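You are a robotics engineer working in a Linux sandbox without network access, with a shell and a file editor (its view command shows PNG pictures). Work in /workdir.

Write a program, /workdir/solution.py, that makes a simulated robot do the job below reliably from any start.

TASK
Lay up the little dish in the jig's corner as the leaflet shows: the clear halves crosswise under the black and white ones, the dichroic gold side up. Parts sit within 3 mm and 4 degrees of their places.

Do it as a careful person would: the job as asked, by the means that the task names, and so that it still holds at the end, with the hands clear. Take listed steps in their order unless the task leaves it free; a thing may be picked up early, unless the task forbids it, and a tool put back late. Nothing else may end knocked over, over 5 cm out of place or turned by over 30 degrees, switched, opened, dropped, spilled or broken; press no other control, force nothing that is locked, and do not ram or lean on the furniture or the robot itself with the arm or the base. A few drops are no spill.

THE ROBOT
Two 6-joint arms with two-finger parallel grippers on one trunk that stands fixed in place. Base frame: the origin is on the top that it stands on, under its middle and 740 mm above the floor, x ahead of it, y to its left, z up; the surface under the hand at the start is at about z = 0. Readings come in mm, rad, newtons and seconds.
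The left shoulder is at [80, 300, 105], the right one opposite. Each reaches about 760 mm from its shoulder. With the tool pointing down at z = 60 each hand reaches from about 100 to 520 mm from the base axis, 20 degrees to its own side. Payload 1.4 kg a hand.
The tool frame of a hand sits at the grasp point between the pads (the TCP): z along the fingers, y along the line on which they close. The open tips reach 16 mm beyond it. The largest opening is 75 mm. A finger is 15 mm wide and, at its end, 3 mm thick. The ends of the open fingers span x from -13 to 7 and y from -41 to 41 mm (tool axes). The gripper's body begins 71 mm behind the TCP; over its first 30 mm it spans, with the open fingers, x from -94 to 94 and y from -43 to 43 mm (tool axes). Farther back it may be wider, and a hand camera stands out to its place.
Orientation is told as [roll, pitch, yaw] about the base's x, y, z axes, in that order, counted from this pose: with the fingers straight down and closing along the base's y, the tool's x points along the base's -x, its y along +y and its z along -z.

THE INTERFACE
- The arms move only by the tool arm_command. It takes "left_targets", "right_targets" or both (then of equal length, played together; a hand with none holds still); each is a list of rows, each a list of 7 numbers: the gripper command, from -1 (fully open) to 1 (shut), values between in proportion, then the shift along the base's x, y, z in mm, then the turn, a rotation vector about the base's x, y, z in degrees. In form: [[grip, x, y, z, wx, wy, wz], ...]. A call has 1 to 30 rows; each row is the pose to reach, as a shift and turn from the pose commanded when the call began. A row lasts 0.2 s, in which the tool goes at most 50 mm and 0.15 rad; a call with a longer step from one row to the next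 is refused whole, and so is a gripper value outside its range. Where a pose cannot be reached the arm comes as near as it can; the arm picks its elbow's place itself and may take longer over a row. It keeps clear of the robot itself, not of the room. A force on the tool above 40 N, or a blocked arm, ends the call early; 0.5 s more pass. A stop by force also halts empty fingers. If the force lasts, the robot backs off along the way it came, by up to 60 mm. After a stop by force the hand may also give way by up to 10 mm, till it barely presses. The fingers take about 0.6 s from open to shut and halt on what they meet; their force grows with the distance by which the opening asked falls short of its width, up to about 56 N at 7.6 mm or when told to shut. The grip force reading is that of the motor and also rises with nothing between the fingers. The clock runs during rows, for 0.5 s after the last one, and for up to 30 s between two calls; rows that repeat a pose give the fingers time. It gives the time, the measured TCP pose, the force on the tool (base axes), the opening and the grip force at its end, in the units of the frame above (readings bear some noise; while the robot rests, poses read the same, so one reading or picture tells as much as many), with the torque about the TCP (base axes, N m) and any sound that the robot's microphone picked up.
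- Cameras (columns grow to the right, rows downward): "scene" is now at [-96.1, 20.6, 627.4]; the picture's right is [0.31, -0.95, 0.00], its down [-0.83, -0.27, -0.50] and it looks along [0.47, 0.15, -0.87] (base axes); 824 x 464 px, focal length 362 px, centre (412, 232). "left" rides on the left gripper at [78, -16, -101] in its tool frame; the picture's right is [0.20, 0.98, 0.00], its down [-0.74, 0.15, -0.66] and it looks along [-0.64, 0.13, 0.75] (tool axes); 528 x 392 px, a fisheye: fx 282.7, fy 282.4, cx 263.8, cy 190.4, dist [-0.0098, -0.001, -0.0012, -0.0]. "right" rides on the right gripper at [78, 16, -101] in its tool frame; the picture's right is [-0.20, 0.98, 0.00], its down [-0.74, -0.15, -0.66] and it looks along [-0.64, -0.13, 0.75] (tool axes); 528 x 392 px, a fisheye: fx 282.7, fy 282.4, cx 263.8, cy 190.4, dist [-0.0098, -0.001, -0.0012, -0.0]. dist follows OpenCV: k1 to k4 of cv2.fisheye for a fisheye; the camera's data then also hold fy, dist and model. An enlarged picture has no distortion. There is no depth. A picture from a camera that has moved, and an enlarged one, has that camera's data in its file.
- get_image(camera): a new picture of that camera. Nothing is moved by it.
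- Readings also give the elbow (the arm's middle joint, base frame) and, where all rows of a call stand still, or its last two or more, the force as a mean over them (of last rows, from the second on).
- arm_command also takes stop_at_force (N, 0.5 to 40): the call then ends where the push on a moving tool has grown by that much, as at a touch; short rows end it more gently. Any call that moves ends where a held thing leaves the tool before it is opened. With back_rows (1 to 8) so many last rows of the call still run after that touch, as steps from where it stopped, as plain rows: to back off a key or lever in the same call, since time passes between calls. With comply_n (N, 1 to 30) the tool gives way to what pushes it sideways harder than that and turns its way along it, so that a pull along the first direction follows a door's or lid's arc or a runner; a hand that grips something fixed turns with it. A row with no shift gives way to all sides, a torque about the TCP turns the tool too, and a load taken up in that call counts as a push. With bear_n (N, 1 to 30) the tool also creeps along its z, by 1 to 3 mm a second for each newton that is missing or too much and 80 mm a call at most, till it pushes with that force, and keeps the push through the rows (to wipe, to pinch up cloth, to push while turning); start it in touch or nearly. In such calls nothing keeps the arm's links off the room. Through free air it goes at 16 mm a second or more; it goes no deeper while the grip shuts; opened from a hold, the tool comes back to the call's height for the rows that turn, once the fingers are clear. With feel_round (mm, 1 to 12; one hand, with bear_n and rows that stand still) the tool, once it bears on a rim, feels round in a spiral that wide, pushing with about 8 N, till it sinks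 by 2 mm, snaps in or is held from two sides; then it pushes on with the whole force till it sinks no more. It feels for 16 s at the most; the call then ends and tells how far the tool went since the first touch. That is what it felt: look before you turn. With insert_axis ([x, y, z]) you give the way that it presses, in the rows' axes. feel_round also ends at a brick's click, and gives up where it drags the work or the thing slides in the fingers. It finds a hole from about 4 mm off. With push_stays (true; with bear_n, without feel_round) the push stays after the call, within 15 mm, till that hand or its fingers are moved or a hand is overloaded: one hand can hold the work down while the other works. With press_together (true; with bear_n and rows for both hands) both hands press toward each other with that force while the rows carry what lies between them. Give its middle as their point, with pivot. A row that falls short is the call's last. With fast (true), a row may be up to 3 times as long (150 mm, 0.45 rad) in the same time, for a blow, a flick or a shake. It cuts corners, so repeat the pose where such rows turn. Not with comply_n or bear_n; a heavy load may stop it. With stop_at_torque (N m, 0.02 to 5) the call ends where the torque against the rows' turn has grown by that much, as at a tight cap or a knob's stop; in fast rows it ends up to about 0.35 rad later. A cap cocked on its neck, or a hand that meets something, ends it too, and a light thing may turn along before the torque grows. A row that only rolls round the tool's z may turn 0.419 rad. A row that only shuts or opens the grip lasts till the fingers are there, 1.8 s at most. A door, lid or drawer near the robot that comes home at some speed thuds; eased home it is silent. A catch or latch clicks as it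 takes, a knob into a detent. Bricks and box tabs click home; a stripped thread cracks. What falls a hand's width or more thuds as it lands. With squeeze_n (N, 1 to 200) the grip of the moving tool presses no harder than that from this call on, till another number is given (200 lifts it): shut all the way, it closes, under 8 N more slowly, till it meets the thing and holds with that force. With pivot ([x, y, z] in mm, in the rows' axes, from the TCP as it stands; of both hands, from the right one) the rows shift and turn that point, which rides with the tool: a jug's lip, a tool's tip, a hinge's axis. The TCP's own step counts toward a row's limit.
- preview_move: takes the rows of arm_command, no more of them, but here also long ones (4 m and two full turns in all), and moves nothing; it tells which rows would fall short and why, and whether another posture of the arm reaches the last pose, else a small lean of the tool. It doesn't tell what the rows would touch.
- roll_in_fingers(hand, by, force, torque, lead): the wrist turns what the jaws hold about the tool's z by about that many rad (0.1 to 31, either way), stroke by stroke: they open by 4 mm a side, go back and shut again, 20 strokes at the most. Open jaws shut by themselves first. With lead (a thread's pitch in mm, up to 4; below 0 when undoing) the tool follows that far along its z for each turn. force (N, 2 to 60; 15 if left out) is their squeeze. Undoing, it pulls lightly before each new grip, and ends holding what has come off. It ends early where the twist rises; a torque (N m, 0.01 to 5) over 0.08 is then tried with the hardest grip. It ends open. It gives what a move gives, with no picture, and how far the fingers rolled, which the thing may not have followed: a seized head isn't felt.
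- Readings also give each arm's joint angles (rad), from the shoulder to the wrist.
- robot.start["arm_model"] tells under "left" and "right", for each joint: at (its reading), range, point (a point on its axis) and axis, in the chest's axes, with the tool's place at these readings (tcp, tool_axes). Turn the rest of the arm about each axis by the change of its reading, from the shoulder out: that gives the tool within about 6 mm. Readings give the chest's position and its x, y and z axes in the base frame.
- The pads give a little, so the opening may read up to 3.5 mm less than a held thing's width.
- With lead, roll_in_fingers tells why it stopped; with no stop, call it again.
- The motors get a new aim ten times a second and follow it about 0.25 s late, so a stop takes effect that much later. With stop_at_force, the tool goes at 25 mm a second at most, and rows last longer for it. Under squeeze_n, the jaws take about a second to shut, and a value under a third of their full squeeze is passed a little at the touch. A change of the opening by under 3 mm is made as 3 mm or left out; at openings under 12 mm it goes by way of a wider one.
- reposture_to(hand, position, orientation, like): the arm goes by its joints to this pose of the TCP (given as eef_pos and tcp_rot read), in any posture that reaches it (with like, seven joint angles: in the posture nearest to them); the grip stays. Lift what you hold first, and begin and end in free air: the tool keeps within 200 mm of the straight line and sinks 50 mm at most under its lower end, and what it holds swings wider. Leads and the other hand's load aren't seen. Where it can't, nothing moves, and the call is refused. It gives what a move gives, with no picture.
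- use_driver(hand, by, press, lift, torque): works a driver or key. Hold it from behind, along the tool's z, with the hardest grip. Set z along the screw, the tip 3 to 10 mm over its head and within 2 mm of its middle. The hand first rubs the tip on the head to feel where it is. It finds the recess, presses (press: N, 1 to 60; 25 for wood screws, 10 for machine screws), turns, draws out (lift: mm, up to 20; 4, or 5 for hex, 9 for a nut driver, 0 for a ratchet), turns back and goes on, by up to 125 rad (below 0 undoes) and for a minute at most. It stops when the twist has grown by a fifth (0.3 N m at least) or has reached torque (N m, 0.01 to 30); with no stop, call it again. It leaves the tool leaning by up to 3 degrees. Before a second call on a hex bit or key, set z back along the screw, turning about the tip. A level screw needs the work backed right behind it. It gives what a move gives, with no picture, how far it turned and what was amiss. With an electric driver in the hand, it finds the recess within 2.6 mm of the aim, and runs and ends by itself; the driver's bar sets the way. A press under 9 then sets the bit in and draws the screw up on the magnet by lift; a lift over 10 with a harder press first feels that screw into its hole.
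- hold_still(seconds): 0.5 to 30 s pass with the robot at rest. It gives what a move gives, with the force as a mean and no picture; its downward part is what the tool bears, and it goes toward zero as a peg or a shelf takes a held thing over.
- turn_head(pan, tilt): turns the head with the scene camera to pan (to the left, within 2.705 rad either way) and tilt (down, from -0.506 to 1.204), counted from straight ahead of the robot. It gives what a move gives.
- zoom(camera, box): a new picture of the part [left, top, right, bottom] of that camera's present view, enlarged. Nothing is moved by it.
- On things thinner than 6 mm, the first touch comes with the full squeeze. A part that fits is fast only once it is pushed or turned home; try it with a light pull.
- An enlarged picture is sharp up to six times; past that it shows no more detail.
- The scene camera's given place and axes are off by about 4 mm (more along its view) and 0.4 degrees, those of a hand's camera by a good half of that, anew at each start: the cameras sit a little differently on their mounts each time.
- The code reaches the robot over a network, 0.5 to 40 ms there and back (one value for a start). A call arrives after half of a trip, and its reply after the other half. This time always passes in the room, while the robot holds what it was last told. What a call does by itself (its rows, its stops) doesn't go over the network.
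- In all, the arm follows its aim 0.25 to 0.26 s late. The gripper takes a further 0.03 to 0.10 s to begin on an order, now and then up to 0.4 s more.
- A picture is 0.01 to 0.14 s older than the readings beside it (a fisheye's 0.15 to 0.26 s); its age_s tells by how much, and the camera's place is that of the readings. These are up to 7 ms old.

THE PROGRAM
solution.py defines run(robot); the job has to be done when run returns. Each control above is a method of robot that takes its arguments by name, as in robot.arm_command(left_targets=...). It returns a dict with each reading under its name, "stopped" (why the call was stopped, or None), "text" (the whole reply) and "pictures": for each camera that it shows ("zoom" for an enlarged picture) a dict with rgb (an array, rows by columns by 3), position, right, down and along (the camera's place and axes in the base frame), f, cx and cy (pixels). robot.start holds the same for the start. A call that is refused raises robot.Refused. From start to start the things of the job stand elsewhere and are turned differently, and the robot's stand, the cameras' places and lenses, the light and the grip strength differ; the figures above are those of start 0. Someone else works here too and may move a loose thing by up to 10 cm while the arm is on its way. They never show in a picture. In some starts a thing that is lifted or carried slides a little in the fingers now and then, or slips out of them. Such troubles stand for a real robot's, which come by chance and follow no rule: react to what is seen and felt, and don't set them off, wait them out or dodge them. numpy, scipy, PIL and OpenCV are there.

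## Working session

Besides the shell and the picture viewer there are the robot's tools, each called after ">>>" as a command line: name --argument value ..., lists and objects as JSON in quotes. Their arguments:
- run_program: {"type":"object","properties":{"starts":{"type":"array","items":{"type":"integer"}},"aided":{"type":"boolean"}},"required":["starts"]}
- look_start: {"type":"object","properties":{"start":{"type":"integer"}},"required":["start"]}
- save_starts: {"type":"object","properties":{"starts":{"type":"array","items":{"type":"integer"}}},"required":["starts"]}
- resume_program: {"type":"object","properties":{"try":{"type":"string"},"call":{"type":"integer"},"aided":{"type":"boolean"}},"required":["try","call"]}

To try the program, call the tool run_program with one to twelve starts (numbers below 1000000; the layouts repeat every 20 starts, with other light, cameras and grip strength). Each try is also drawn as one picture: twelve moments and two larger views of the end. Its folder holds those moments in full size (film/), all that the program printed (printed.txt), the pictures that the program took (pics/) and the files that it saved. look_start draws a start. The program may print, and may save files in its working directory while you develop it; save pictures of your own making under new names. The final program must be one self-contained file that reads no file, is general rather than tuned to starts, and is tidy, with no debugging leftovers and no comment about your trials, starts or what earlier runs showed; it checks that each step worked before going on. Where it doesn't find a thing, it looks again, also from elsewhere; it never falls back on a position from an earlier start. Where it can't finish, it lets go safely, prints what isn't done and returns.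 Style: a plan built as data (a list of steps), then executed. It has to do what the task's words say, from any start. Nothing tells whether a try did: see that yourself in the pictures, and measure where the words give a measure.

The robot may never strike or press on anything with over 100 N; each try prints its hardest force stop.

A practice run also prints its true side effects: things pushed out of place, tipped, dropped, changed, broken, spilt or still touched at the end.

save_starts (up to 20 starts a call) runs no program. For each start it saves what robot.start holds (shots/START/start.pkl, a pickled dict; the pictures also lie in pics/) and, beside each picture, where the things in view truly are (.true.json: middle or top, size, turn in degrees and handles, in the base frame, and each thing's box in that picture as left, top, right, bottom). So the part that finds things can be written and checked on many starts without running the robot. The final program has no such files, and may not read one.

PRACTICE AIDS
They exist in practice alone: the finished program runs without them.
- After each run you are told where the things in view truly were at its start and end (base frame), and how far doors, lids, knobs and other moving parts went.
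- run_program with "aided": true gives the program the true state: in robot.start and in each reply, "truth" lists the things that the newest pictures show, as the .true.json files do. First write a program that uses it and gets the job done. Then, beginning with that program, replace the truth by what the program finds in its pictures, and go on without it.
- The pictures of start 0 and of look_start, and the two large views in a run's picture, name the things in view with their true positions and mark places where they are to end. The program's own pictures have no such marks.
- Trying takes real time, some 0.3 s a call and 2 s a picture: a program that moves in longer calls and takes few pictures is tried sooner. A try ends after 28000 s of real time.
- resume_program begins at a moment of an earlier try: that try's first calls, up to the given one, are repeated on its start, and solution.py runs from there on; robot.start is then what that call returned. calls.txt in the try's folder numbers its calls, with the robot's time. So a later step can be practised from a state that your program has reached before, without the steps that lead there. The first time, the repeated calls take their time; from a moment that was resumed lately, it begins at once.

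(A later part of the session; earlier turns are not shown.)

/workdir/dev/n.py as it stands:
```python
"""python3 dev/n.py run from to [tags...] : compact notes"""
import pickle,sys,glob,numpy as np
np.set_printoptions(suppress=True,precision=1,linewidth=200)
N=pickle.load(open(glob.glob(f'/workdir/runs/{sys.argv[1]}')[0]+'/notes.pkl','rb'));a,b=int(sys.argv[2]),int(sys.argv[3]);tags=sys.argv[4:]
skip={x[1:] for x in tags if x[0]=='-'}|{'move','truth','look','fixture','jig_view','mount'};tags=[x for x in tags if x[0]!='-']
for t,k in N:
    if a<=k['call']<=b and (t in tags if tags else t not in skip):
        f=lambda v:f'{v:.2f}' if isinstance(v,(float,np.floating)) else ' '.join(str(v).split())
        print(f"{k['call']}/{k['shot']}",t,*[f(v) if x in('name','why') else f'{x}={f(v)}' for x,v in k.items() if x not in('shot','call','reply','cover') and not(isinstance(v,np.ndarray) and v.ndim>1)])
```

>>> run_program --starts '[163,166,174,200,202,204,205,207,208,209,210,211]' --aided true

```text
start 163: the program ran to its end; ended at 781 s after 554 calls; force stops 0; side effects: none; picture: runs/024_start163/film.png
truly, at the start (base frame, mm): clear glass half middle [299.0, 592.0, 21.0], turned -78.0 degrees; clear glass half middle [318.0, 505.0, 21.0], turned -78.0 degrees; black glass half middle [338.0, 417.0, 21.0], turned -78.0 degrees; white glass half middle [176.0, 61.0, 21.0], turned -64.0 degrees; broad dichroic bar middle [239.0, 0.0, 21.0], turned -64.0 degrees; slim dichroic bar middle [185.0, -26.0, 21.0], turned -64.0 degrees; dichroic oblong middle [269.0, -63.0, 21.0], turned -64.0 degrees; little dichroic square middle [215.0, -89.0, 21.0], turned -64.0 degrees; turquoise frit pebble middle [293.0, -114.0, 23.0], turned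 -64.0 degrees; turquoise frit pebble middle [239.0, -140.0, 23.0], turned -64.0 degrees; lay-up leaflet middle [590.0, 283.0, 133.0], turned -80.0 degrees; ribbed sheet rest middle [318.0, 505.0, 10.0], turned -78.0 degrees; sealed aqua frit jar middle [630.0, -220.0, 48.0], turned -102.0 degrees; sealed ivory frit jar middle [660.0, -320.0, 48.0], turned -82.0 degrees; ribbed offcut rest middle [220.0, -29.0, 10.0], turned -64.0 degrees
truly, at the end (base frame, mm): clear glass half middle [315.0, 200.0, 14.0], turned -180.0 degrees; clear glass half middle [365.0, 200.0, 14.0], turned 0.0 degrees; black glass half middle [340.0, 225.0, 17.0], turned -90.0 degrees; white glass half middle [340.0, 175.0, 17.0], turned 90.0 degrees; broad dichroic bar middle [377.0, 226.0, 20.0], turned -91.0 degrees; slim dichroic bar middle [302.0, 226.0, 20.0], turned -90.0 degrees; dichroic oblong middle [349.0, 226.0, 20.0], turned -90.0 degrees; little dichroic square middle [323.0, 226.0, 20.0], turned 180.0 degrees; turquoise frit pebble middle [365.0, 174.0, 22.0], turned -35.0 degrees; turquoise frit pebble middle [315.0, 175.0, 22.0], turned 175.0 degrees; ribbed sheet rest middle [318.0, 505.0, 10.0], turned -78.0 degrees; lay-up leaflet middle [590.0, 283.0, 133.0], turned -80.0 degrees; ribbed offcut rest middle [220.0, -29.0, 10.0], turned -64.0 degrees; sealed aqua frit jar middle [630.0, -220.0, 48.0], turned -102.0 degrees; sealed ivory frit jar middle [660.0, -320.0, 48.0], turned -82.0 degrees
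Starting over with this step: the white half slipped out of the fingers.
The dish is laid up.

start 166: the program ran to its end; ended at 702 s after 530 calls; force stops 0; side effects: none; picture: runs/024_start166/film.png
truly, at the start (base frame, mm): clear glass half middle [237.0, 393.0, 21.0], turned -86.0 degrees; clear glass half middle [243.0, 303.0, 21.0], turned -86.0 degrees; black glass half middle [249.0, 213.0, 21.0], turned -86.0 degrees; white glass half middle [290.0, -153.0, 21.0], turned -71.0 degrees; broad dichroic bar middle [345.0, -221.0, 21.0], turned -71.0 degrees; slim dichroic bar middle [289.0, -241.0, 21.0], turned -71.0 degrees; dichroic oblong middle [368.0, -287.0, 21.0], turned -71.0 degrees; little dichroic square middle [312.0, -307.0, 21.0], turned -71.0 degrees; turquoise frit pebble middle [387.0, -340.0, 23.0], turned -71.0 degrees; turquoise frit pebble middle [330.0, -359.0, 23.0], turned -71.0 degrees; ribbed offcut rest middle [323.0, -248.0, 10.0], turned -71.0 degrees; lay-up leaflet middle [525.0, 164.0, 133.0], turned -86.0 degrees; ribbed sheet rest middle [243.0, 303.0, 10.0], turned -86.0 degrees; sealed aqua frit jar middle [580.0, -370.0, 48.0], turned -102.0 degrees; sealed ivory frit jar middle [610.0, -470.0, 48.0], turned -82.0 degrees
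truly, at the end (base frame, mm): clear glass half middle [265.0, 50.0, 14.0], turned 180.0 degrees; clear glass half middle [315.0, 50.0, 14.0], turned 180.0 degrees; black glass half middle [290.0, 75.0, 17.0], turned -90.0 degrees; white glass half middle [290.0, 25.0, 17.0], turned -90.0 degrees; broad dichroic bar middle [325.0, 76.0, 20.0], turned 90.0 degrees; slim dichroic bar middle [251.0, 76.0, 20.0], turned 90.0 degrees; dichroic oblong middle [299.0, 76.0, 20.0], turned -90.0 degrees; little dichroic square middle [273.0, 75.0, 20.0], turned 180.0 degrees; turquoise frit pebble middle [315.0, 26.0, 22.0], turned -13.0 degrees; turquoise frit pebble middle [265.0, 25.0, 22.0], turned -131.0 degrees; ribbed sheet rest middle [243.0, 303.0, 10.0], turned -86.0 degrees; ribbed offcut rest middle [323.0, -248.0, 10.0], turned -71.0 degrees; sealed aqua frit jar middle [580.0, -370.0, 48.0], turned -102.0 degrees; lay-up leaflet middle [525.0, 164.0, 133.0], turned -86.0 degrees; sealed ivory frit jar middle [610.0, -470.0, 48.0], turned -82.0 degrees
The dish is laid up.

start 174: the program ran to its end; ended at 677 s after 491 calls; force stops 0; side effects: none; picture: runs/024_start174/film.png
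truly, at the start (base frame, mm): clear glass half middle [312.0, 382.0, 21.0], turned -117.0 degrees; clear glass half middle [271.0, 302.0, 21.0], turned -117.0 degrees; black glass half middle [230.0, 222.0, 21.0], turned -117.0 degrees; white glass half middle [195.0, -191.0, 21.0], turned -62.0 degrees; broad dichroic bar middle [260.0, -249.0, 21.0], turned -62.0 degrees; slim dichroic bar middle [207.0, -278.0, 21.0], turned -62.0 degrees; dichroic oblong middle [292.0, -311.0, 21.0], turned -62.0 degrees; little dichroic square middle [239.0, -339.0, 21.0], turned -62.0 degrees; turquoise frit pebble middle [319.0, -361.0, 23.0], turned -62.0 degrees; turquoise frit pebble middle [266.0, -389.0, 23.0], turned -62.0 degrees; ribbed sheet rest middle [271.0, 302.0, 10.0], turned -117.0 degrees; ribbed offcut rest middle [242.0, -279.0, 10.0], turned -62.0 degrees; lay-up leaflet middle [521.0, 130.0, 133.0], turned -87.0 degrees; sealed aqua frit jar middle [580.0, -370.0, 48.0], turned -102.0 degrees; sealed ivory frit jar middle [610.0, -470.0, 48.0], turned -82.0 degrees
truly, at the end (base frame, mm): clear glass half middle [265.0, 50.0, 14.0], turned 180.0 degrees; clear glass half middle [315.0, 50.0, 14.0], turned 180.0 degrees; black glass half middle [290.0, 75.0, 17.0], turned -90.0 degrees; white glass half middle [290.0, 25.0, 17.0], turned -90.0 degrees; broad dichroic bar middle [326.0, 76.0, 20.0], turned 90.0 degrees; slim dichroic bar middle [251.0, 75.0, 20.0], turned 90.0 degrees; dichroic oblong middle [299.0, 75.0, 20.0], turned 90.0 degrees; little dichroic square middle [272.0, 75.0, 20.0], turned -93.0 degrees; turquoise frit pebble middle [316.0, 25.0, 22.0], turned -3.0 degrees; turquoise frit pebble middle [265.0, 26.0, 22.0], turned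 -64.0 degrees; ribbed sheet rest middle [271.0, 302.0, 10.0], turned -117.0 degrees; ribbed offcut rest middle [241.0, -279.0, 10.0], turned -62.0 degrees; sealed aqua frit jar middle [580.0, -370.0, 48.0], turned -102.0 degrees; lay-up leaflet middle [521.0, 130.0, 133.0], turned -87.0 degrees; sealed ivory frit jar middle [610.0, -470.0, 48.0], turned -82.0 degrees
Starting over with this step: the black half slipped out of the fingers.
The dish is laid up.

start 200: the program ran to its end; ended at 654 s after 473 calls; force stops 0; side effects: none; picture: runs/024_start200/film.png
truly, at the start (base frame, mm): clear glass half middle [341.0, 563.0, 21.0], turned -87.0 degrees; clear glass half middle [345.0, 473.0, 21.0], turned -87.0 degrees; black glass half middle [349.0, 383.0, 21.0], turned -87.0 degrees; white glass half middle [175.0, 15.0, 21.0], turned -62.0 degrees; broad dichroic bar middle [240.0, -43.0, 21.0], turned -62.0 degrees; slim dichroic bar middle [187.0, -71.0, 21.0], turned -62.0 degrees; dichroic oblong middle [273.0, -105.0, 21.0], turned -62.0 degrees; little dichroic square middle [220.0, -133.0, 21.0], turned -62.0 degrees; turquoise frit pebble middle [299.0, -155.0, 23.0], turned -62.0 degrees; turquoise frit pebble middle [246.0, -183.0, 23.0], turned -62.0 degrees; ribbed sheet rest middle [345.0, 473.0, 10.0], turned -87.0 degrees; sealed aqua frit jar middle [630.0, -220.0, 48.0], turned -102.0 degrees; lay-up leaflet middle [626.0, 140.0, 133.0], turned -79.0 degrees; sealed ivory frit jar middle [660.0, -320.0, 48.0], turned -82.0 degrees; ribbed offcut rest middle [222.0, -73.0, 10.0], turned -62.0 degrees
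truly, at the end (base frame, mm): clear glass half middle [315.0, 200.0, 14.0], turned 180.0 degrees; clear glass half middle [365.0, 200.0, 14.0], turned 0.0 degrees; black glass half middle [340.0, 225.0, 17.0], turned -90.0 degrees; white glass half middle [340.0, 175.0, 17.0], turned 90.0 degrees; broad dichroic bar middle [376.0, 225.0, 20.0], turned -90.0 degrees; slim dichroic bar middle [303.0, 224.0, 20.0], turned -90.0 degrees; dichroic oblong middle [349.0, 226.0, 20.0], turned -89.0 degrees; little dichroic square middle [322.0, 226.0, 20.0], turned -180.0 degrees; turquoise frit pebble middle [365.0, 175.0, 22.0], turned -33.0 degrees; turquoise frit pebble middle [316.0, 175.0, 22.0], turned 118.0 degrees; ribbed sheet rest middle [345.0, 473.0, 10.0], turned -87.0 degrees; ribbed offcut rest middle [222.0, -73.0, 10.0], turned -62.0 degrees; sealed aqua frit jar middle [630.0, -220.0, 48.0], turned -102.0 degrees; sealed ivory frit jar middle [660.0, -320.0, 48.0], turned -82.0 degrees; lay-up leaflet middle [626.0, 140.0, 133.0], turned -79.0 degrees
The dish is laid up.

start 202: the program ran to its end; ended at 656 s after 459 calls; force stops 0; side effects: none; picture: runs/024_start202/film.png
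truly, at the start (base frame, mm): clear glass half middle [275.0, 374.0, 21.0], turned -62.0 degrees; clear glass half middle [318.0, 295.0, 21.0], turned -62.0 degrees; black glass half middle [360.0, 215.0, 21.0], turned -62.0 degrees; white glass half middle [225.0, -157.0, 21.0], turned -84.0 degrees; broad dichroic bar middle [263.0, -235.0, 21.0], turned -84.0 degrees; slim dichroic bar middle [204.0, -242.0, 21.0], turned -84.0 degrees; dichroic oblong middle [271.0, -305.0, 21.0], turned -84.0 degrees; little dichroic square middle [211.0, -311.0, 21.0], turned -84.0 degrees; turquoise frit pebble middle [277.0, -360.0, 23.0], turned -84.0 degrees; turquoise frit pebble middle [217.0, -367.0, 23.0], turned -84.0 degrees; ribbed sheet rest middle [318.0, 295.0, 10.0], turned -62.0 degrees; ribbed offcut rest middle [235.0, -256.0, 10.0], turned -84.0 degrees; sealed aqua frit jar middle [630.0, -420.0, 48.0], turned -102.0 degrees; lay-up leaflet middle [561.0, 3.0, 133.0], turned -90.0 degrees; sealed ivory frit jar middle [660.0, -520.0, 48.0], turned -82.0 degrees
truly, at the end (base frame, mm): clear glass half middle [315.0, 0.0, 14.0], turned -180.0 degrees; clear glass half middle [365.0, 0.0, 14.0], turned 180.0 degrees; black glass half middle [340.0, 25.0, 17.0], turned -90.0 degrees; white glass half middle [340.0, -26.0, 17.0], turned -90.0 degrees; broad dichroic bar middle [375.0, 26.0, 20.0], turned 90.0 degrees; slim dichroic bar middle [302.0, 25.0, 20.0], turned 90.0 degrees; dichroic oblong middle [348.0, 25.0, 20.0], turned -90.0 degrees; little dichroic square middle [323.0, 25.0, 20.0], turned 179.0 degrees; turquoise frit pebble middle [366.0, -25.0, 22.0], turned -23.0 degrees; turquoise frit pebble middle [314.0, -26.0, 22.0], turned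 -113.0 degrees; ribbed sheet rest middle [318.0, 295.0, 10.0], turned -62.0 degrees; ribbed offcut rest middle [235.0, -256.0, 10.0], turned -84.0 degrees; sealed aqua frit jar middle [630.0, -420.0, 48.0], turned -102.0 degrees; sealed ivory frit jar middle [660.0, -520.0, 48.0], turned -82.0 degrees
The dish is laid up.

start 204: the program ran to its end; ended at 703 s after 512 calls; force stops 0; side effects: none; picture: runs/024_start204/film.png
truly, at the start (base frame, mm): clear glass half middle [286.0, 474.0, 21.0], turned -99.0 degrees; clear glass half middle [272.0, 385.0, 21.0], turned -99.0 degrees; black glass half middle [258.0, 296.0, 21.0], turned -99.0 degrees; white glass half middle [170.0, -8.0, 21.0], turned -66.0 degrees; broad dichroic bar middle [231.0, -71.0, 21.0], turned -66.0 degrees; slim dichroic bar middle [177.0, -96.0, 21.0], turned -66.0 degrees; dichroic oblong middle [260.0, -135.0, 21.0], turned -66.0 degrees; little dichroic square middle [206.0, -159.0, 21.0], turned -66.0 degrees; turquoise frit pebble middle [283.0, -186.0, 23.0], turned -66.0 degrees; turquoise frit pebble middle [229.0, -210.0, 23.0], turned -66.0 degrees; lay-up leaflet middle [547.0, 196.0, 133.0], turned -76.0 degrees; ribbed sheet rest middle [272.0, 385.0, 10.0], turned -99.0 degrees; sealed aqua frit jar middle [630.0, -320.0, 48.0], turned -102.0 degrees; ribbed offcut rest middle [211.0, -100.0, 10.0], turned -66.0 degrees; sealed ivory frit jar middle [660.0, -420.0, 48.0], turned -82.0 degrees
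truly, at the end (base frame, mm): clear glass half middle [315.0, 99.0, 14.0], turned -180.0 degrees; clear glass half middle [365.0, 100.0, 14.0], turned -180.0 degrees; black glass half middle [340.0, 125.0, 17.0], turned -90.0 degrees; white glass half middle [340.0, 75.0, 17.0], turned 90.0 degrees; broad dichroic bar middle [376.0, 126.0, 20.0], turned -90.0 degrees; slim dichroic bar middle [302.0, 125.0, 20.0], turned -90.0 degrees; dichroic oblong middle [349.0, 125.0, 20.0], turned -91.0 degrees; little dichroic square middle [323.0, 125.0, 20.0], turned -1.0 degrees; turquoise frit pebble middle [364.0, 75.0, 22.0], turned 113.0 degrees; turquoise frit pebble middle [315.0, 75.0, 22.0], turned -7.0 degrees; ribbed sheet rest middle [272.0, 385.0, 10.0], turned -99.0 degrees; ribbed offcut rest middle [211.0, -100.0, 10.0], turned -66.0 degrees; lay-up leaflet middle [547.0, 196.0, 133.0], turned -76.0 degrees; sealed aqua frit jar middle [630.0, -320.0, 48.0], turned -102.0 degrees; sealed ivory frit jar middle [660.0, -420.0, 48.0], turned -82.0 degrees
The dish is laid up.

start 205: the program ran to its end; ended at 712 s after 509 calls; force stops 0; side effects: none; picture: runs/024_start205/film.png
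truly, at the start (base frame, mm): clear glass half middle [371.0, 321.0, 21.0], turned -88.0 degrees; clear glass half middle [374.0, 231.0, 21.0], turned -88.0 degrees; black glass half middle [376.0, 141.0, 21.0], turned -88.0 degrees; white glass half middle [285.0, -200.0, 21.0], turned -115.0 degrees; broad dichroic bar middle [278.0, -287.0, 21.0], turned -115.0 degrees; slim dichroic bar middle [224.0, -261.0, 21.0], turned -115.0 degrees; dichroic oblong middle [249.0, -350.0, 21.0], turned -115.0 degrees; little dichroic square middle [194.0, -325.0, 21.0], turned -115.0 degrees; turquoise frit pebble middle [225.0, -401.0, 23.0], turned -115.0 degrees; ribbed sheet rest middle [374.0, 231.0, 10.0], turned -88.0 degrees; ribbed offcut rest middle [243.0, -290.0, 10.0], turned -115.0 degrees; sealed aqua frit jar middle [630.0, -420.0, 48.0], turned -102.0 degrees; lay-up leaflet middle [610.0, 84.0, 133.0], turned -85.0 degrees; sealed ivory frit jar middle [660.0, -520.0, 48.0], turned -82.0 degrees
truly, at the end (base frame, mm): clear glass half middle [315.0, 0.0, 14.0], turned 180.0 degrees; clear glass half middle [365.0, 0.0, 14.0], turned 180.0 degrees; black glass half middle [340.0, 25.0, 17.0], turned -90.0 degrees; white glass half middle [340.0, -25.0, 17.0], turned -90.0 degrees; broad dichroic bar middle [376.0, 26.0, 20.0], turned -90.0 degrees; slim dichroic bar middle [302.0, 26.0, 20.0], turned -90.0 degrees; dichroic oblong middle [349.0, 25.0, 20.0], turned -90.0 degrees; little dichroic square middle [323.0, 25.0, 20.0], turned -179.0 degrees; turquoise frit pebble middle [366.0, -25.0, 22.0], turned -25.0 degrees; turquoise frit pebble middle [316.0, -26.0, 22.0], turned 95.0 degrees; ribbed offcut rest middle [243.0, -290.0, 10.0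], turned -115.0 degrees; ribbed sheet rest middle [374.0, 231.0, 10.0], turned -88.0 degrees; sealed aqua frit jar middle [630.0, -420.0, 48.0], turned -102.0 degrees; sealed ivory frit jar middle [660.0, -520.0, 48.0], turned -82.0 degrees; lay-up leaflet middle [610.0, 84.0, 133.0], turned -85.0 degrees
The dish is laid up.

start 207: the program ran to its end; ended at 565 s after 406 calls; force stops 0; side effects: none; picture: runs/024_start207/film.png
truly, at the start (base frame, mm): clear glass half middle [227.0, 8.0, 21.0], turned -118.0 degrees; clear glass half middle [186.0, -72.0, 21.0], turned -118.0 degrees; black glass half middle [144.0, -151.0, 21.0], turned -118.0 degrees; white glass half middle [324.0, -437.0, 21.0], turned -109.0 degrees; broad dichroic bar middle [326.0, -525.0, 21.0], turned -109.0 degrees; slim dichroic bar middle [269.0, -505.0, 21.0], turned -109.0 degrees; dichroic oblong middle [303.0, -591.0, 21.0], turned -109.0 degrees; little dichroic square middle [246.0, -571.0, 21.0], turned -109.0 degrees; turquoise frit pebble middle [285.0, -644.0, 23.0], turned -109.0 degrees; turquoise frit pebble middle [228.0, -624.0, 23.0], turned -109.0 degrees; ribbed offcut rest middle [291.0, -532.0, 10.0], turned -109.0 degrees; ribbed sheet rest middle [186.0, -72.0, 10.0], turned -118.0 degrees
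truly, at the end (base frame, mm): clear glass half middle [315.0, -200.0, 14.0], turned 0.0 degrees; clear glass half middle [365.0, -200.0, 14.0], turned -180.0 degrees; black glass half middle [340.0, -175.0, 17.0], turned 90.0 degrees; white glass half middle [340.0, -225.0, 17.0], turned -90.0 degrees; broad dichroic bar middle [376.0, -176.0, 20.0], turned -90.0 degrees; slim dichroic bar middle [302.0, -176.0, 20.0], turned -90.0 degrees; dichroic oblong middle [350.0, -175.0, 20.0], turned -90.0 degrees; little dichroic square middle [322.0, -175.0, 20.0], turned -90.0 degrees; turquoise frit pebble middle [315.0, -225.0, 22.0], turned -108.0 degrees; turquoise frit pebble middle [366.0, -226.0, 22.0], turned -11.0 degrees; ribbed offcut rest middle [291.0, -532.0, 10.0], turned -109.0 degrees; ribbed sheet rest middle [186.0, -72.0, 10.0], turned -118.0 degrees; lay-up leaflet middle [594.0, -148.0, 133.0], turned -100.0 degrees
The dish is laid up.

start 208: the program ran to its end; ended at 728 s after 528 calls; force stops 0; side effects: none; picture: runs/024_start208/film.png
truly, at the start (base frame, mm): clear glass half middle [391.0, 379.0, 21.0], turned -89.0 degrees; clear glass half middle [393.0, 289.0, 21.0], turned -89.0 degrees; black glass half middle [394.0, 199.0, 21.0], turned -89.0 degrees; white glass half middle [332.0, -159.0, 21.0], turned -74.0 degrees; broad dichroic bar middle [384.0, -229.0, 21.0], turned -74.0 degrees; slim dichroic bar middle [326.0, -246.0, 21.0], turned -74.0 degrees; dichroic oblong middle [403.0, -296.0, 21.0], turned -74.0 degrees; little dichroic square middle [346.0, -313.0, 21.0], turned -74.0 degrees; turquoise frit pebble middle [419.0, -350.0, 23.0], turned -74.0 degrees; turquoise frit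 pebble middle [361.0, -367.0, 23.0], turned -74.0 degrees; ribbed sheet rest middle [393.0, 289.0, 10.0], turned -89.0 degrees; ribbed offcut rest middle [360.0, -255.0, 10.0], turned -74.0 degrees; lay-up leaflet middle [597.0, 154.0, 133.0], turned -97.0 degrees; sealed aqua frit jar middle [630.0, -370.0, 48.0], turned -102.0 degrees; sealed ivory frit jar middle [660.0, -470.0, 48.0], turned -82.0 degrees
truly, at the end (base frame, mm): clear glass half middle [315.0, 50.0, 14.0], turned -180.0 degrees; clear glass half middle [365.0, 50.0, 14.0], turned -180.0 degrees; black glass half middle [340.0, 75.0, 17.0], turned -90.0 degrees; white glass half middle [340.0, 24.0, 17.0], turned -90.0 degrees; broad dichroic bar middle [376.0, 77.0, 20.0], turned 90.0 degrees; slim dichroic bar middle [302.0, 77.0, 20.0], turned 89.0 degrees; dichroic oblong middle [350.0, 77.0, 20.0], turned -90.0 degrees; little dichroic square middle [324.0, 75.0, 20.0], turned -89.0 degrees; turquoise frit pebble middle [366.0, 25.0, 22.0], turned -13.0 degrees; turquoise frit pebble middle [315.0, 25.0, 22.0], turned 165.0 degrees; ribbed offcut rest middle [360.0, -254.0, 10.0], turned -74.0 degrees; ribbed sheet rest middle [393.0, 289.0, 10.0], turned -89.0 degrees; sealed aqua frit jar middle [630.0, -370.0, 48.0], turned -102.0 degrees; lay-up leaflet middle [597.0, 154.0, 133.0], turned -97.0 degrees; sealed ivory frit jar middle [660.0, -470.0, 48.0], turned -82.0 degrees
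Starting over with this step: the clear half slipped out of the fingers.
Starting over with this step: the clear half has moved.
Starting over with this step: the square has moved.
Starting over with this step: the square has moved.
The dish is laid up.

start 209: the program ran to its end; ended at 678 s after 495 calls; force stops 0; side effects: none; picture: runs/024_start209/film.png
truly, at the start (base frame, mm): clear glass half middle [248.0, 399.0, 21.0], turned -60.0 degrees; clear glass half middle [294.0, 321.0, 21.0], turned -60.0 degrees; black glass half middle [339.0, 243.0, 21.0], turned -60.0 degrees; white glass half middle [202.0, -147.0, 21.0], turned -60.0 degrees; broad dichroic bar middle [269.0, -203.0, 21.0], turned -60.0 degrees; slim dichroic bar middle [217.0, -233.0, 21.0], turned -60.0 degrees; dichroic oblong middle [303.0, -264.0, 21.0], turned -60.0 degrees; little dichroic square middle [251.0, -294.0, 21.0], turned -60.0 degrees; turquoise frit pebble middle [331.0, -313.0, 23.0], turned -60.0 degrees; turquoise frit pebble middle [279.0, -343.0, 23.0], turned -60.0 degrees; ribbed sheet rest middle [294.0, 321.0, 10.0], turned -60.0 degrees; ribbed offcut rest middle [252.0, -234.0, 10.0], turned -60.0 degrees; sealed aqua frit jar middle [630.0, -370.0, 48.0], turned -102.0 degrees; lay-up leaflet middle [602.0, -43.0, 133.0], turned -100.0 degrees; sealed ivory frit jar middle [660.0, -470.0, 48.0], turned -82.0 degrees
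truly, at the end (base frame, mm): clear glass half middle [315.0, 50.0, 14.0], turned -180.0 degrees; clear glass half middle [365.0, 50.0, 14.0], turned 180.0 degrees; black glass half middle [340.0, 75.0, 17.0], turned -90.0 degrees; white glass half middle [340.0, 24.0, 17.0], turned 90.0 degrees; broad dichroic bar middle [376.0, 75.0, 20.0], turned 90.0 degrees; slim dichroic bar middle [303.0, 75.0, 20.0], turned 90.0 degrees; dichroic oblong middle [350.0, 76.0, 20.0], turned 90.0 degrees; little dichroic square middle [321.0, 75.0, 20.0], turned -90.0 degrees; turquoise frit pebble middle [367.0, 25.0, 22.0], turned 0.0 degrees; turquoise frit pebble middle [314.0, 26.0, 22.0], turned -30.0 degrees; ribbed sheet rest middle [294.0, 321.0, 10.0], turned -60.0 degrees; ribbed offcut rest middle [252.0, -234.0, 10.0], turned -60.0 degrees; sealed aqua frit jar middle [630.0, -370.0, 48.0], turned -102.0 degrees; sealed ivory frit jar middle [660.0, -470.0, 48.0], turned -82.0 degrees
Starting over with this step: the white half slipped out of the fingers.
The dish is laid up.

start 210: the program ran to its end; ended at 2591 s after 1401 calls; force stops 0; side effects: none; picture: runs/024_start210/film.png
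truly, at the start (base frame, mm): clear glass half middle [380.0, 537.0, 21.0], turned -93.0 degrees; clear glass half middle [375.0, 447.0, 21.0], turned -93.0 degrees; black glass half middle [371.0, 357.0, 21.0], turned -93.0 degrees; white glass half middle [230.0, 1.0, 21.0], turned -115.0 degrees; broad dichroic bar middle [223.0, -86.0, 21.0], turned -115.0 degrees; slim dichroic bar middle [169.0, -61.0, 21.0], turned -115.0 degrees; dichroic oblong middle [194.0, -150.0, 21.0], turned -115.0 degrees; little dichroic square middle [139.0, -125.0, 21.0], turned -115.0 degrees; turquoise frit pebble middle [170.0, -201.0, 23.0], turned -115.0 degrees; turquoise frit pebble middle [116.0, -176.0, 23.0], turned -115.0 degrees; ribbed sheet rest middle [375.0, 447.0, 10.0], turned -93.0 degrees; lay-up leaflet middle [587.0, 210.0, 133.0], turned -87.0 degrees; sealed aqua frit jar middle [630.0, -220.0, 48.0], turned -102.0 degrees; sealed ivory frit jar middle [660.0, -320.0, 48.0], turned -82.0 degrees; ribbed offcut rest middle [188.0, -90.0, 10.0], turned -115.0 degrees
truly, at the end (base frame, mm): clear glass half middle [380.0, 537.0, 21.0], turned -93.0 degrees; clear glass half middle [365.0, 196.0, 14.0], turned -180.0 degrees; black glass half middle [336.0, 222.0, 16.0], turned -90.0 degrees; white glass half middle [384.0, 31.0, 2.0], turned -90.0 degrees; broad dichroic bar middle [370.0, 219.0, 21.0], turned -90.0 degrees; slim dichroic bar middle [295.0, 224.0, 17.0], turned -88.0 degrees; dichroic oblong middle [343.0, 226.0, 20.0], turned -92.0 degrees; little dichroic square middle [139.0, -125.0, 21.0], turned -115.0 degrees; turquoise frit pebble middle [170.0, -201.0, 23.0], turned -115.0 degrees; turquoise frit pebble middle [116.0, -176.0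, 23.0], turned -115.0 degrees; ribbed sheet rest middle [375.0, 447.0, 10.0], turned -93.0 degrees; lay-up leaflet middle [587.0, 210.0, 133.0], turned -87.0 degrees; ribbed offcut rest middle [188.0, -90.0, 10.0], turned -115.0 degrees
Starting over with this step: the clear half isn't where it was.
Starting over with this step: the clear half isn't where it was.
Starting over with this step: the clear half isn't where it was.
Starting over with this step: the clear half isn't where it was.
Starting over with this step: the clear half slipped out of the fingers.
Starting over with this step: the clear half slipped out of the fingers.
Starting over with this step: the clear half isn't where it was.
Starting over with this step: the clear half isn't where it was.
Starting over with this step: the clear half isn't where it was.
Starting over with this step: the clear half isn't where it was.
Starting over with this step: the clear half isn't where it was.
Starting over with this step: there is no way to take the black half.
Starting over with this step: there is no way to take the white half.
Starting over with this step: the white half isn't where it was.
Starting over with this step: the square has moved.
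Starting over with this step: there is no way to take the white half.
Starting over with this step: something is under the fingers.
Starting over with this step: something is under the fingers.
Starting over with this step: something is under the fingers.
Starting over with this step: the white half has moved.
Starting over with this step: the black half isn't where it was.
py", line 608, in follow
    self._command(rows + rows[-1:], first_grip)
    ~~~~~~~~~~~~~^^^^^^^^^^^^^^^^^^^^^^^^^^^^^^
  File "solution.py", line 587, in _command
    self.reply = self.robot.arm_command(**{self.side + "_targets": rows}, **options)
                 ~~~~~~~~~~~~~~~~~~~~~~^^^^^^^^^^^^^^^^^^^^^^^^^^^^^^^^^^^^^^^^^^^^^
  File "solution.py", line 1885, in g
    if PICS[0]>1400: raise RuntimeError('call cap')
                     ^^^^^^^^^^^^^^^^^^^^^^^^^^^^^^
RuntimeError: call cap

start 211: the program ran to its end; ended at 761 s after 526 calls; force stops 0; side effects: none; picture: runs/024_start211/film.png
truly, at the start (base frame, mm): clear glass half middle [243.0, 546.0, 21.0], turned -93.0 degrees; clear glass half middle [239.0, 456.0, 21.0], turned -93.0 degrees; black glass half middle [235.0, 366.0, 21.0], turned -93.0 degrees; white glass half middle [280.0, 21.0, 21.0], turned -92.0 degrees; broad dichroic bar middle [307.0, -62.0, 21.0], turned -92.0 degrees; slim dichroic bar middle [247.0, -60.0, 21.0], turned -92.0 degrees; dichroic oblong middle [305.0, -132.0, 21.0], turned -92.0 degrees; little dichroic square middle [245.0, -130.0, 21.0], turned -92.0 degrees; turquoise frit pebble middle [303.0, -188.0, 23.0], turned -92.0 degrees; turquoise frit pebble middle [243.0, -186.0, 23.0], turned -92.0 degrees; lay-up leaflet middle [598.0, 165.0, 133.0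], turned -88.0 degrees; ribbed sheet rest middle [239.0, 456.0, 10.0], turned -93.0 degrees; sealed aqua frit jar middle [630.0, -220.0, 48.0], turned -102.0 degrees; sealed ivory frit jar middle [660.0, -320.0, 48.0], turned -82.0 degrees; ribbed offcut rest middle [277.0, -79.0, 10.0], turned -92.0 degrees
truly, at the end (base frame, mm): clear glass half middle [315.0, 200.0, 14.0], turned -180.0 degrees; clear glass half middle [365.0, 200.0, 14.0], turned 0.0 degrees; black glass half middle [340.0, 225.0, 17.0], turned -90.0 degrees; white glass half middle [340.0, 175.0, 17.0], turned -90.0 degrees; broad dichroic bar middle [376.0, 226.0, 20.0], turned -90.0 degrees; slim dichroic bar middle [303.0, 225.0, 20.0], turned -90.0 degrees; dichroic oblong middle [349.0, 227.0, 20.0], turned -90.0 degrees; little dichroic square middle [322.0, 226.0, 20.0], turned 0.0 degrees; turquoise frit pebble middle [365.0, 174.0, 22.0], turned -63.0 degrees; turquoise frit pebble middle [314.0, 174.0, 22.0], turned 141.0 degrees; ribbed sheet rest middle [239.0, 456.0, 10.0], turned -93.0 degrees; ribbed offcut rest middle [277.0, -79.0, 10.0], turned -92.0 degrees; lay-up leaflet middle [598.0, 165.0, 133.0], turned -88.0 degrees; sealed aqua frit jar middle [630.0, -220.0, 48.0], turned -102.0 degrees; sealed ivory frit jar middle [660.0, -320.0, 48.0], turned -82.0 degrees
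Starting over with this step: something is under the fingers.
The dish is laid up.
```

```bash
cd /workdir; python3 dev/n.py 024_start210 0 40 fixture search look blind| grep -v "bar\|oblong\|square\|pebble\|white" | cut -c1-170 | head -40; python3 dev/n.py 024_start210 30 720 state grasp TROUBLE | cut -c1-170 | head -40
```

```text
6/4 fixture jig at=[318.4 184.2] yaw=-89.68 x=[-0.6 -1.9 0.3] count=149 share=0.33
7/5 fixture rest at=[183.9 -93.8] yaw=65.55 x=[-1.7 -0.7 1.6] count=233 share=0.46
8/6 fixture rest at=[361.8 435.8] yaw=86.63 x=[ 1.9 -1.7 -1.4] count=80 share=0.21
9/7 fixture rest at=[283.6 648.7] yaw=50.70 x=[ 0.1 -2. 2.7] count=67 share=0.14
10/8 fixture rest at=[413.4 551.2] yaw=32.52 x=[ 0.7 -1.5 -3.5] count=9 share=0.02
16/12 fixture rest at=[360.3 428.1] yaw=86.15 x=[ 0.1 -0.3 -1.9] count=100 share=0.25
21/14 search clear half over=0 radius=85 pro=0.70 contra=0.05 at=[359.8 438.9 19. ] yaw=-2.87 tilt=0.07
21/14 search clear half over=0 radius=85 pro=0.59 contra=0.04 at=[343.8 439.7 19. ] yaw=-2.92 tilt=0.06
21/14 search clear half over=0 radius=85 pro=0.62 contra=0.21 at=[330.8 440.3 19. ] yaw=-2.84 tilt=0.06
21/14 search clear half over=0 radius=85 pro=0.70 contra=0.05 at=[359.8 438.9 19. ] yaw=-2.87 tilt=0.07
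21/14 search clear half over=0 radius=85 pro=0.59 contra=0.04 at=[343.8 439.7 19. ] yaw=-2.92 tilt=0.06
21/14 search clear half over=0 radius=85 pro=0.62 contra=0.21 at=[330.8 440.3 19. ] yaw=-2.84 tilt=0.06
23/15 search black half over=0 radius=85 pro=1.00 contra=0.00 at=[355.4 348.9 19. ] yaw=-2.80 tilt=0.03
23/15 search black half over=0 radius=85 pro=0.70 contra=0.30 at=[332.7 350. 19. ] yaw=-2.72 tilt=0.01
23/15 search black half over=0 radius=85 pro=0.64 contra=0.36 at=[344.9 349.4 19. ] yaw=-2.82 tilt=0.01
23/15 search clear half over=0 radius=85 pro=0.44 contra=0.28 at=[443.1 365.2 5.2] yaw=-89.90 tilt=15.36
23/15 search clear half over=0 radius=85 pro=0.33 contra=0.29 at=[443.1 329.8 -0. ] yaw=-86.74 tilt=0.00
23/15 search clear half over=0 radius=85 pro=0.14 contra=0.00 at=[359.1 438.9 19. ] yaw=-1.57 tilt=0.00
23/15 search clear half over=0 radius=85 pro=0.44 contra=0.28 at=[443.1 365.2 5.2] yaw=-89.90 tilt=15.36
23/15 search clear half over=0 radius=85 pro=0.33 contra=0.29 at=[443.1 329.8 -0. ] yaw=-86.74 tilt=0.00
23/15 search clear half over=0 radius=85 pro=0.14 contra=0.00 at=[359.1 438.9 19. ] yaw=-1.57 tilt=0.00
24/16 search clear half over=0 radius=85 pro=0.18 contra=0.31 at=[ 160.1 -106.6 21.1] yaw=-18.23 tilt=5.19
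24/16 search clear half over=0 radius=85 pro=0.24 contra=0.48 at=[188.2 -80.1 19. ] yaw=64.96 tilt=0.00
24/16 search clear half over=0 radius=85 pro=0.00 contra=0.30 at=[ 237.7 -134. 13.2] yaw=68.47 tilt=34.65
24/16 search clear half over=0 radius=85 pro=0.18 contra=0.31 at=[ 160.1 -106.6 21.1] yaw=-18.23 tilt=5.19
24/16 search clear half over=0 radius=85 pro=0.24 contra=0.48 at=[188.2 -80.1 19. ] yaw=64.96 tilt=0.00
24/16 search clear half over=0 radius=85 pro=0.00 contra=0.30 at=[ 237.7 -134. 13.2] yaw=68.47 tilt=34.65
25/17 search clear half over=0 radius=85 pro=0.31 contra=0.21 at=[203.7 -59.7 21.2] yaw=-24.68 tilt=5.22
25/17 search clear half over=0 radius=85 pro=0.31 contra=0.22 at=[184.5 -50.9 21.1] yaw=-24.67 tilt=5.23
25/17 search clear half over=0 radius=85 pro=0.12 contra=0.05 at=[197.8 1. 22. ] yaw=-24.30 tilt=0.00
25/17 search clear half over=0 radius=85 pro=0.31 contra=0.21 at=[203.7 -59.7 21.2] yaw=-24.68 tilt=5.22
25/17 search clear half over=0 radius=85 pro=0.31 contra=0.22 at=[184.5 -50.9 21.1] yaw=-24.67 tilt=5.23
25/17 search clear half over=0 radius=85 pro=0.12 contra=0.05 at=[197.8 1. 22. ] yaw=-24.30 tilt=0.00
28/18 look side=left rest step=[-16. -2. -3.9 1.5 -6. -2.1] sd=[0.5 1.1 0.7 0.4 0.4 0.2] count=241 share=0.87 opening=75.00
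28/18 search clear half over=0 radius=85 pro=0.62 contra=0.00 at=[359.5 431.3 19. ] yaw=-4.59 tilt=0.01
28/18 search clear half over=0 radius=85 pro=0.55 contra=0.05 at=[345.8 432.5 19. ] yaw=-4.66 tilt=0.00
28/18 search clear half over=0 radius=85 pro=0.44 contra=0.00 at=[366.2 519.3 19. ] yaw=-4.32 tilt=0.00
28/18 search clear half over=0 radius=85 pro=0.62 contra=0.00 at=[359.5 431.3 19. ] yaw=-4.59 tilt=0.01
28/18 search clear half over=0 radius=85 pro=0.55 contra=0.05 at=[345.8 432.5 19. ] yaw=-4.66 tilt=0.00
28/18 search clear half over=0 radius=85 pro=0.44 contra=0.00 at=[366.2 519.3 19. ] yaw=-4.32 tilt=0.00
41/22 state errors=[]
41/22 grasp clear half side=left shift=0 angle=0 gap=3.50 lean=0 risk=0 foot=1.30 at=[349.9 431.8 22. ] to=[158.8 119. 0. ]
45/23 TROUBLE the clear half isn't where it was
104/58 state errors=[]
104/58 grasp clear half side=left shift=0 angle=0 gap=3.50 lean=0 risk=0 foot=1.30 at=[345.8 348.2 22. ] to=[346.7 186.6 12. ]
108/59 TROUBLE the clear half isn't where it was
166/94 state errors=[]
166/94 grasp clear half side=left shift=0 angle=0 gap=3.50 lean=0 risk=0 foot=1.30 at=[361.8 347.8 22. ] to=[342.9 186.9 12. ]
169/95 TROUBLE the clear half isn't where it was
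244/137 state errors=[]
244/137 grasp clear half side=left shift=15 angle=0 gap=3.50 lean=0 risk=0 foot=1.30 at=[328.7 438.4 22. ] to=[147.1 119. 0. ]
248/138 TROUBLE the clear half isn't where it was
306/173 state errors=[]
306/173 grasp clear half side=left shift=0 angle=0 gap=8.00 lean=0 risk=0 foot=-1.60 at=[359.3 435.3 19. ] to=[347.1 186.9 12. ]
322/177 TROUBLE the clear half slipped out of the fingers
339/186 state errors=[]
339/186 grasp clear half side=left shift=0 angle=0 gap=8.00 lean=0 risk=0 foot=0.50 at=[361.2 267.2 17.3] to=[343. 186.9 12. ]
363/191 TROUBLE the clear half slipped out of the fingers
372/196 state errors=[]
372/196 grasp clear half side=left shift=0 angle=0 gap=8.00 lean=0 risk=0 foot=0.50 at=[363.7 259.7 17.4] to=[346.7 186.6 12. ]
407/204 state errors=[('cle', 6.4, 8.5, -0.1)]
437/213 state errors=[('cle', 0.0, 0.0, 0.0)]
437/213 grasp clear half side=left shift=0 angle=0 gap=8.00 lean=0 risk=0 foot=0.50 at=[369.6 527.9 12. ] to=[296.7 186.8 12. ]
440/214 TROUBLE the clear half isn't where it was
497/249 state errors=[('cle', 0.0, 0.0, 0.0)]
497/249 grasp clear half side=left shift=0 angle=0 gap=3.50 lean=0 risk=0 foot=1.30 at=[361.6 347.3 22. ] to=[296.7 186.8 12. ]
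500/250 TROUBLE the clear half isn't where it was
563/285 state errors=[('cle', 0.0, 0.0, 0.0)]
563/285 grasp clear half side=left shift=0 angle=0 gap=8.00 lean=0 risk=0 foot=0.50 at=[347.7 535. 12. ] to=[296.7 186.8 12. ]
566/286 TROUBLE the clear half isn't where it was
625/321 state errors=[('cle', 0.0, 0.0, 0.0)]
625/321 grasp clear half side=left shift=0 angle=0 gap=3.50 lean=0 risk=0 foot=1.30 at=[340.1 348.7 22. ] to=[296.7 186.8 12. ]
629/322 TROUBLE the clear half isn't where it was
```

```bash
cd /workdir && python3 dev/n.py 024_start210 28 170 search | grep clear | awk '{split($7,a,"=");split($8,b,"=");if(a[2]>0.2 && a[2]-2*b[2]>0.2)print}' | cut -c1-150 | uniq | head -40; grep jig_view runs/024_start210/notes.txt | head -2; python3 dev/n.py 024_start208 0 600 TROUBLE grasp | grep -B1 -A1 "has moved" | cut -c1-170
```

```text
28/18 search clear half over=0 radius=85 pro=0.62 contra=0.00 at=[359.5 431.3 19. ] yaw=-4.59 tilt=0.01
28/18 search clear half over=0 radius=85 pro=0.55 contra=0.05 at=[345.8 432.5 19. ] yaw=-4.66 tilt=0.00
28/18 search clear half over=0 radius=85 pro=0.44 contra=0.00 at=[366.2 519.3 19. ] yaw=-4.32 tilt=0.00
28/18 search clear half over=0 radius=85 pro=0.62 contra=0.00 at=[359.5 431.3 19. ] yaw=-4.59 tilt=0.01
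28/18 search clear half over=0 radius=85 pro=0.55 contra=0.05 at=[345.8 432.5 19. ] yaw=-4.66 tilt=0.00
28/18 search clear half over=0 radius=85 pro=0.44 contra=0.00 at=[366.2 519.3 19. ] yaw=-4.32 tilt=0.00
31/19 search clear half over=0 radius=85 pro=0.69 contra=0.00 at=[359.9 427.7 19. ] yaw=-4.27 tilt=0.01
31/19 search clear half over=0 radius=85 pro=0.56 contra=0.04 at=[346.7 428.8 19. ] yaw=-4.56 tilt=0.03
39/21 search clear half over=0 radius=10 pro=0.52 contra=0.00 at=[349.9 431.8 22. ] yaw=-4.13 tilt=0.01
53/28 search clear half over=0 radius=85 pro=0.53 contra=0.07 at=[328.3 438.6 22. ] yaw=-3.04 tilt=0.04
53/28 search clear half over=0 radius=85 pro=0.42 contra=0.00 at=[357.6 347.5 22. ] yaw=-2.77 tilt=0.06
54/29 search clear half over=0 radius=125 pro=0.54 contra=0.06 at=[328.2 438.7 22. ] yaw=-3.00 tilt=0.03
54/29 search clear half over=0 radius=125 pro=0.53 contra=0.05 at=[342.9 438. 22. ] yaw=-2.89 tilt=0.02
54/29 search clear half over=0 radius=125 pro=0.51 contra=0.11 at=[345.5 348.3 22. ] yaw=-2.76 tilt=0.06
56/31 search clear half over=0 radius=125 pro=0.37 contra=0.00 at=[340.3 534.7 12. ] yaw=-2.48 tilt=0.00
56/31 search clear half over=0 radius=125 pro=0.30 contra=0.00 at=[362.4 533.7 12. ] yaw=-2.69 tilt=0.00
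61/33 search clear half over=0 radius=105 pro=0.46 contra=0.00 at=[366.2 528. 12. ] yaw=-3.74 tilt=0.01
61/33 search clear half over=0 radius=105 pro=0.31 contra=0.01 at=[351.9 528.9 12. ] yaw=-3.79 tilt=0.00
61/33 search clear half over=0 radius=105 pro=0.28 contra=0.00 at=[359.5 345.8 22. ] yaw=-3.06 tilt=0.00
63/34 search clear half over=0 radius=125 pro=0.59 contra=0.09 at=[345.5 348.2 22. ] yaw=-2.81 tilt=0.05
63/34 search clear half over=0 radius=125 pro=0.52 contra=0.00 at=[358.8 347.6 22. ] yaw=-2.72 tilt=0.05
63/34 search clear half over=0 radius=125 pro=0.48 contra=0.08 at=[330.7 348.9 22. ] yaw=-3.15 tilt=0.07
95/55 search clear half over=0 radius=85 pro=0.27 contra=0.01 at=[350.2 344.2 22. ] yaw=-2.93 tilt=0.00
102/57 search clear half over=0 radius=10 pro=0.60 contra=0.07 at=[345.8 348.2 22. ] yaw=-2.81 tilt=0.05
114/64 search clear half over=0 radius=85 pro=0.55 contra=0.00 at=[361.5 347.1 22. ] yaw=-3.24 tilt=0.08
114/64 search clear half over=0 radius=85 pro=0.47 contra=0.00 at=[346.8 348. 22. ] yaw=-3.35 tilt=0.07
114/64 search clear half over=0 radius=85 pro=0.46 contra=0.08 at=[333.3 348.7 22. ] yaw=-3.27 tilt=0.07
116/65 search clear half over=0 radius=125 pro=0.60 contra=0.00 at=[361.6 347.5 22. ] yaw=-3.07 tilt=0.03
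116/65 search clear half over=0 radius=125 pro=0.58 contra=0.05 at=[334.6 438.4 22. ] yaw=-3.06 tilt=0.02
116/65 search clear half over=0 radius=125 pro=0.54 contra=0.02 at=[348.5 437.6 22. ] yaw=-2.61 tilt=0.01
118/66 search clear half over=0 radius=125 pro=0.60 contra=0.00 at=[361.7 347.5 22. ] yaw=-3.02 tilt=0.04
118/66 search clear half over=0 radius=125 pro=0.48 contra=0.00 at=[347. 348.2 22. ] yaw=-3.21 tilt=0.07
118/66 search clear half over=0 radius=125 pro=0.49 contra=0.08 at=[333.5 348.9 22. ] yaw=-3.38 tilt=0.07
129/72 search clear half over=0 radius=125 pro=0.36 contra=0.03 at=[347.5 534.7 12. ] yaw=-2.96 tilt=0.01
129/72 search clear half over=0 radius=125 pro=0.28 contra=0.02 at=[362.3 533.9 12. ] yaw=-3.20 tilt=0.00
129/72 search clear half over=0 radius=125 pro=0.27 contra=0.03 at=[375.8 533.2 12. ] yaw=-2.99 tilt=0.00
157/91 search clear half over=0 radius=85 pro=0.25 contra=0.02 at=[348.6 344.3 22. ] yaw=-2.70 tilt=0.00
164/93 search clear half over=0 radius=10 pro=0.62 contra=0.00 at=[361.8 347.8 22. ] yaw=-2.34 tilt=0.04
19 jig_view step=[-16.9  -4.    6.3   0.1  -0.7   0.1] count=320
41 jig_view step=[-1.6 -0.6 -1.5  0.1 -0.1 -0. ] count=337
79/32 grasp clear half side=left shift=0 angle=0 gap=8.00 lean=0 risk=0 foot=-1.60 at=[396.8 390.7 19. ] to=[309.5 51.3 12. ]
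82/33 TROUBLE the clear half has moved
93/40 grasp clear half side=left shift=0 angle=0 gap=8.00 lean=0 risk=0 foot=-1.60 at=[396.6 387.2 19. ] to=[309.5 51.3 12. ]
--
382/127 grasp square side=right shift=0 angle=0 gap=8.00 lean=8 risk=0 foot=-1.60 at=[ 348.2 -306.1 19. ] to=[325.6 82.3 18. ]
400/132 TROUBLE the square has moved
408/138 grasp square side=right shift=0 angle=0 gap=8.00 lean=8 risk=0 foot=0.50 at=[ 339.5 -308.7 12. ] to=[325.6 82.3 18. ]
411/139 TROUBLE the square has moved
419/145 grasp square side=right shift=0 angle=0 gap=8.00 lean=8 risk=0 foot=0.50 at=[ 339.4 -308.8 12. ] to=[325.6 82.3 18. ]
```

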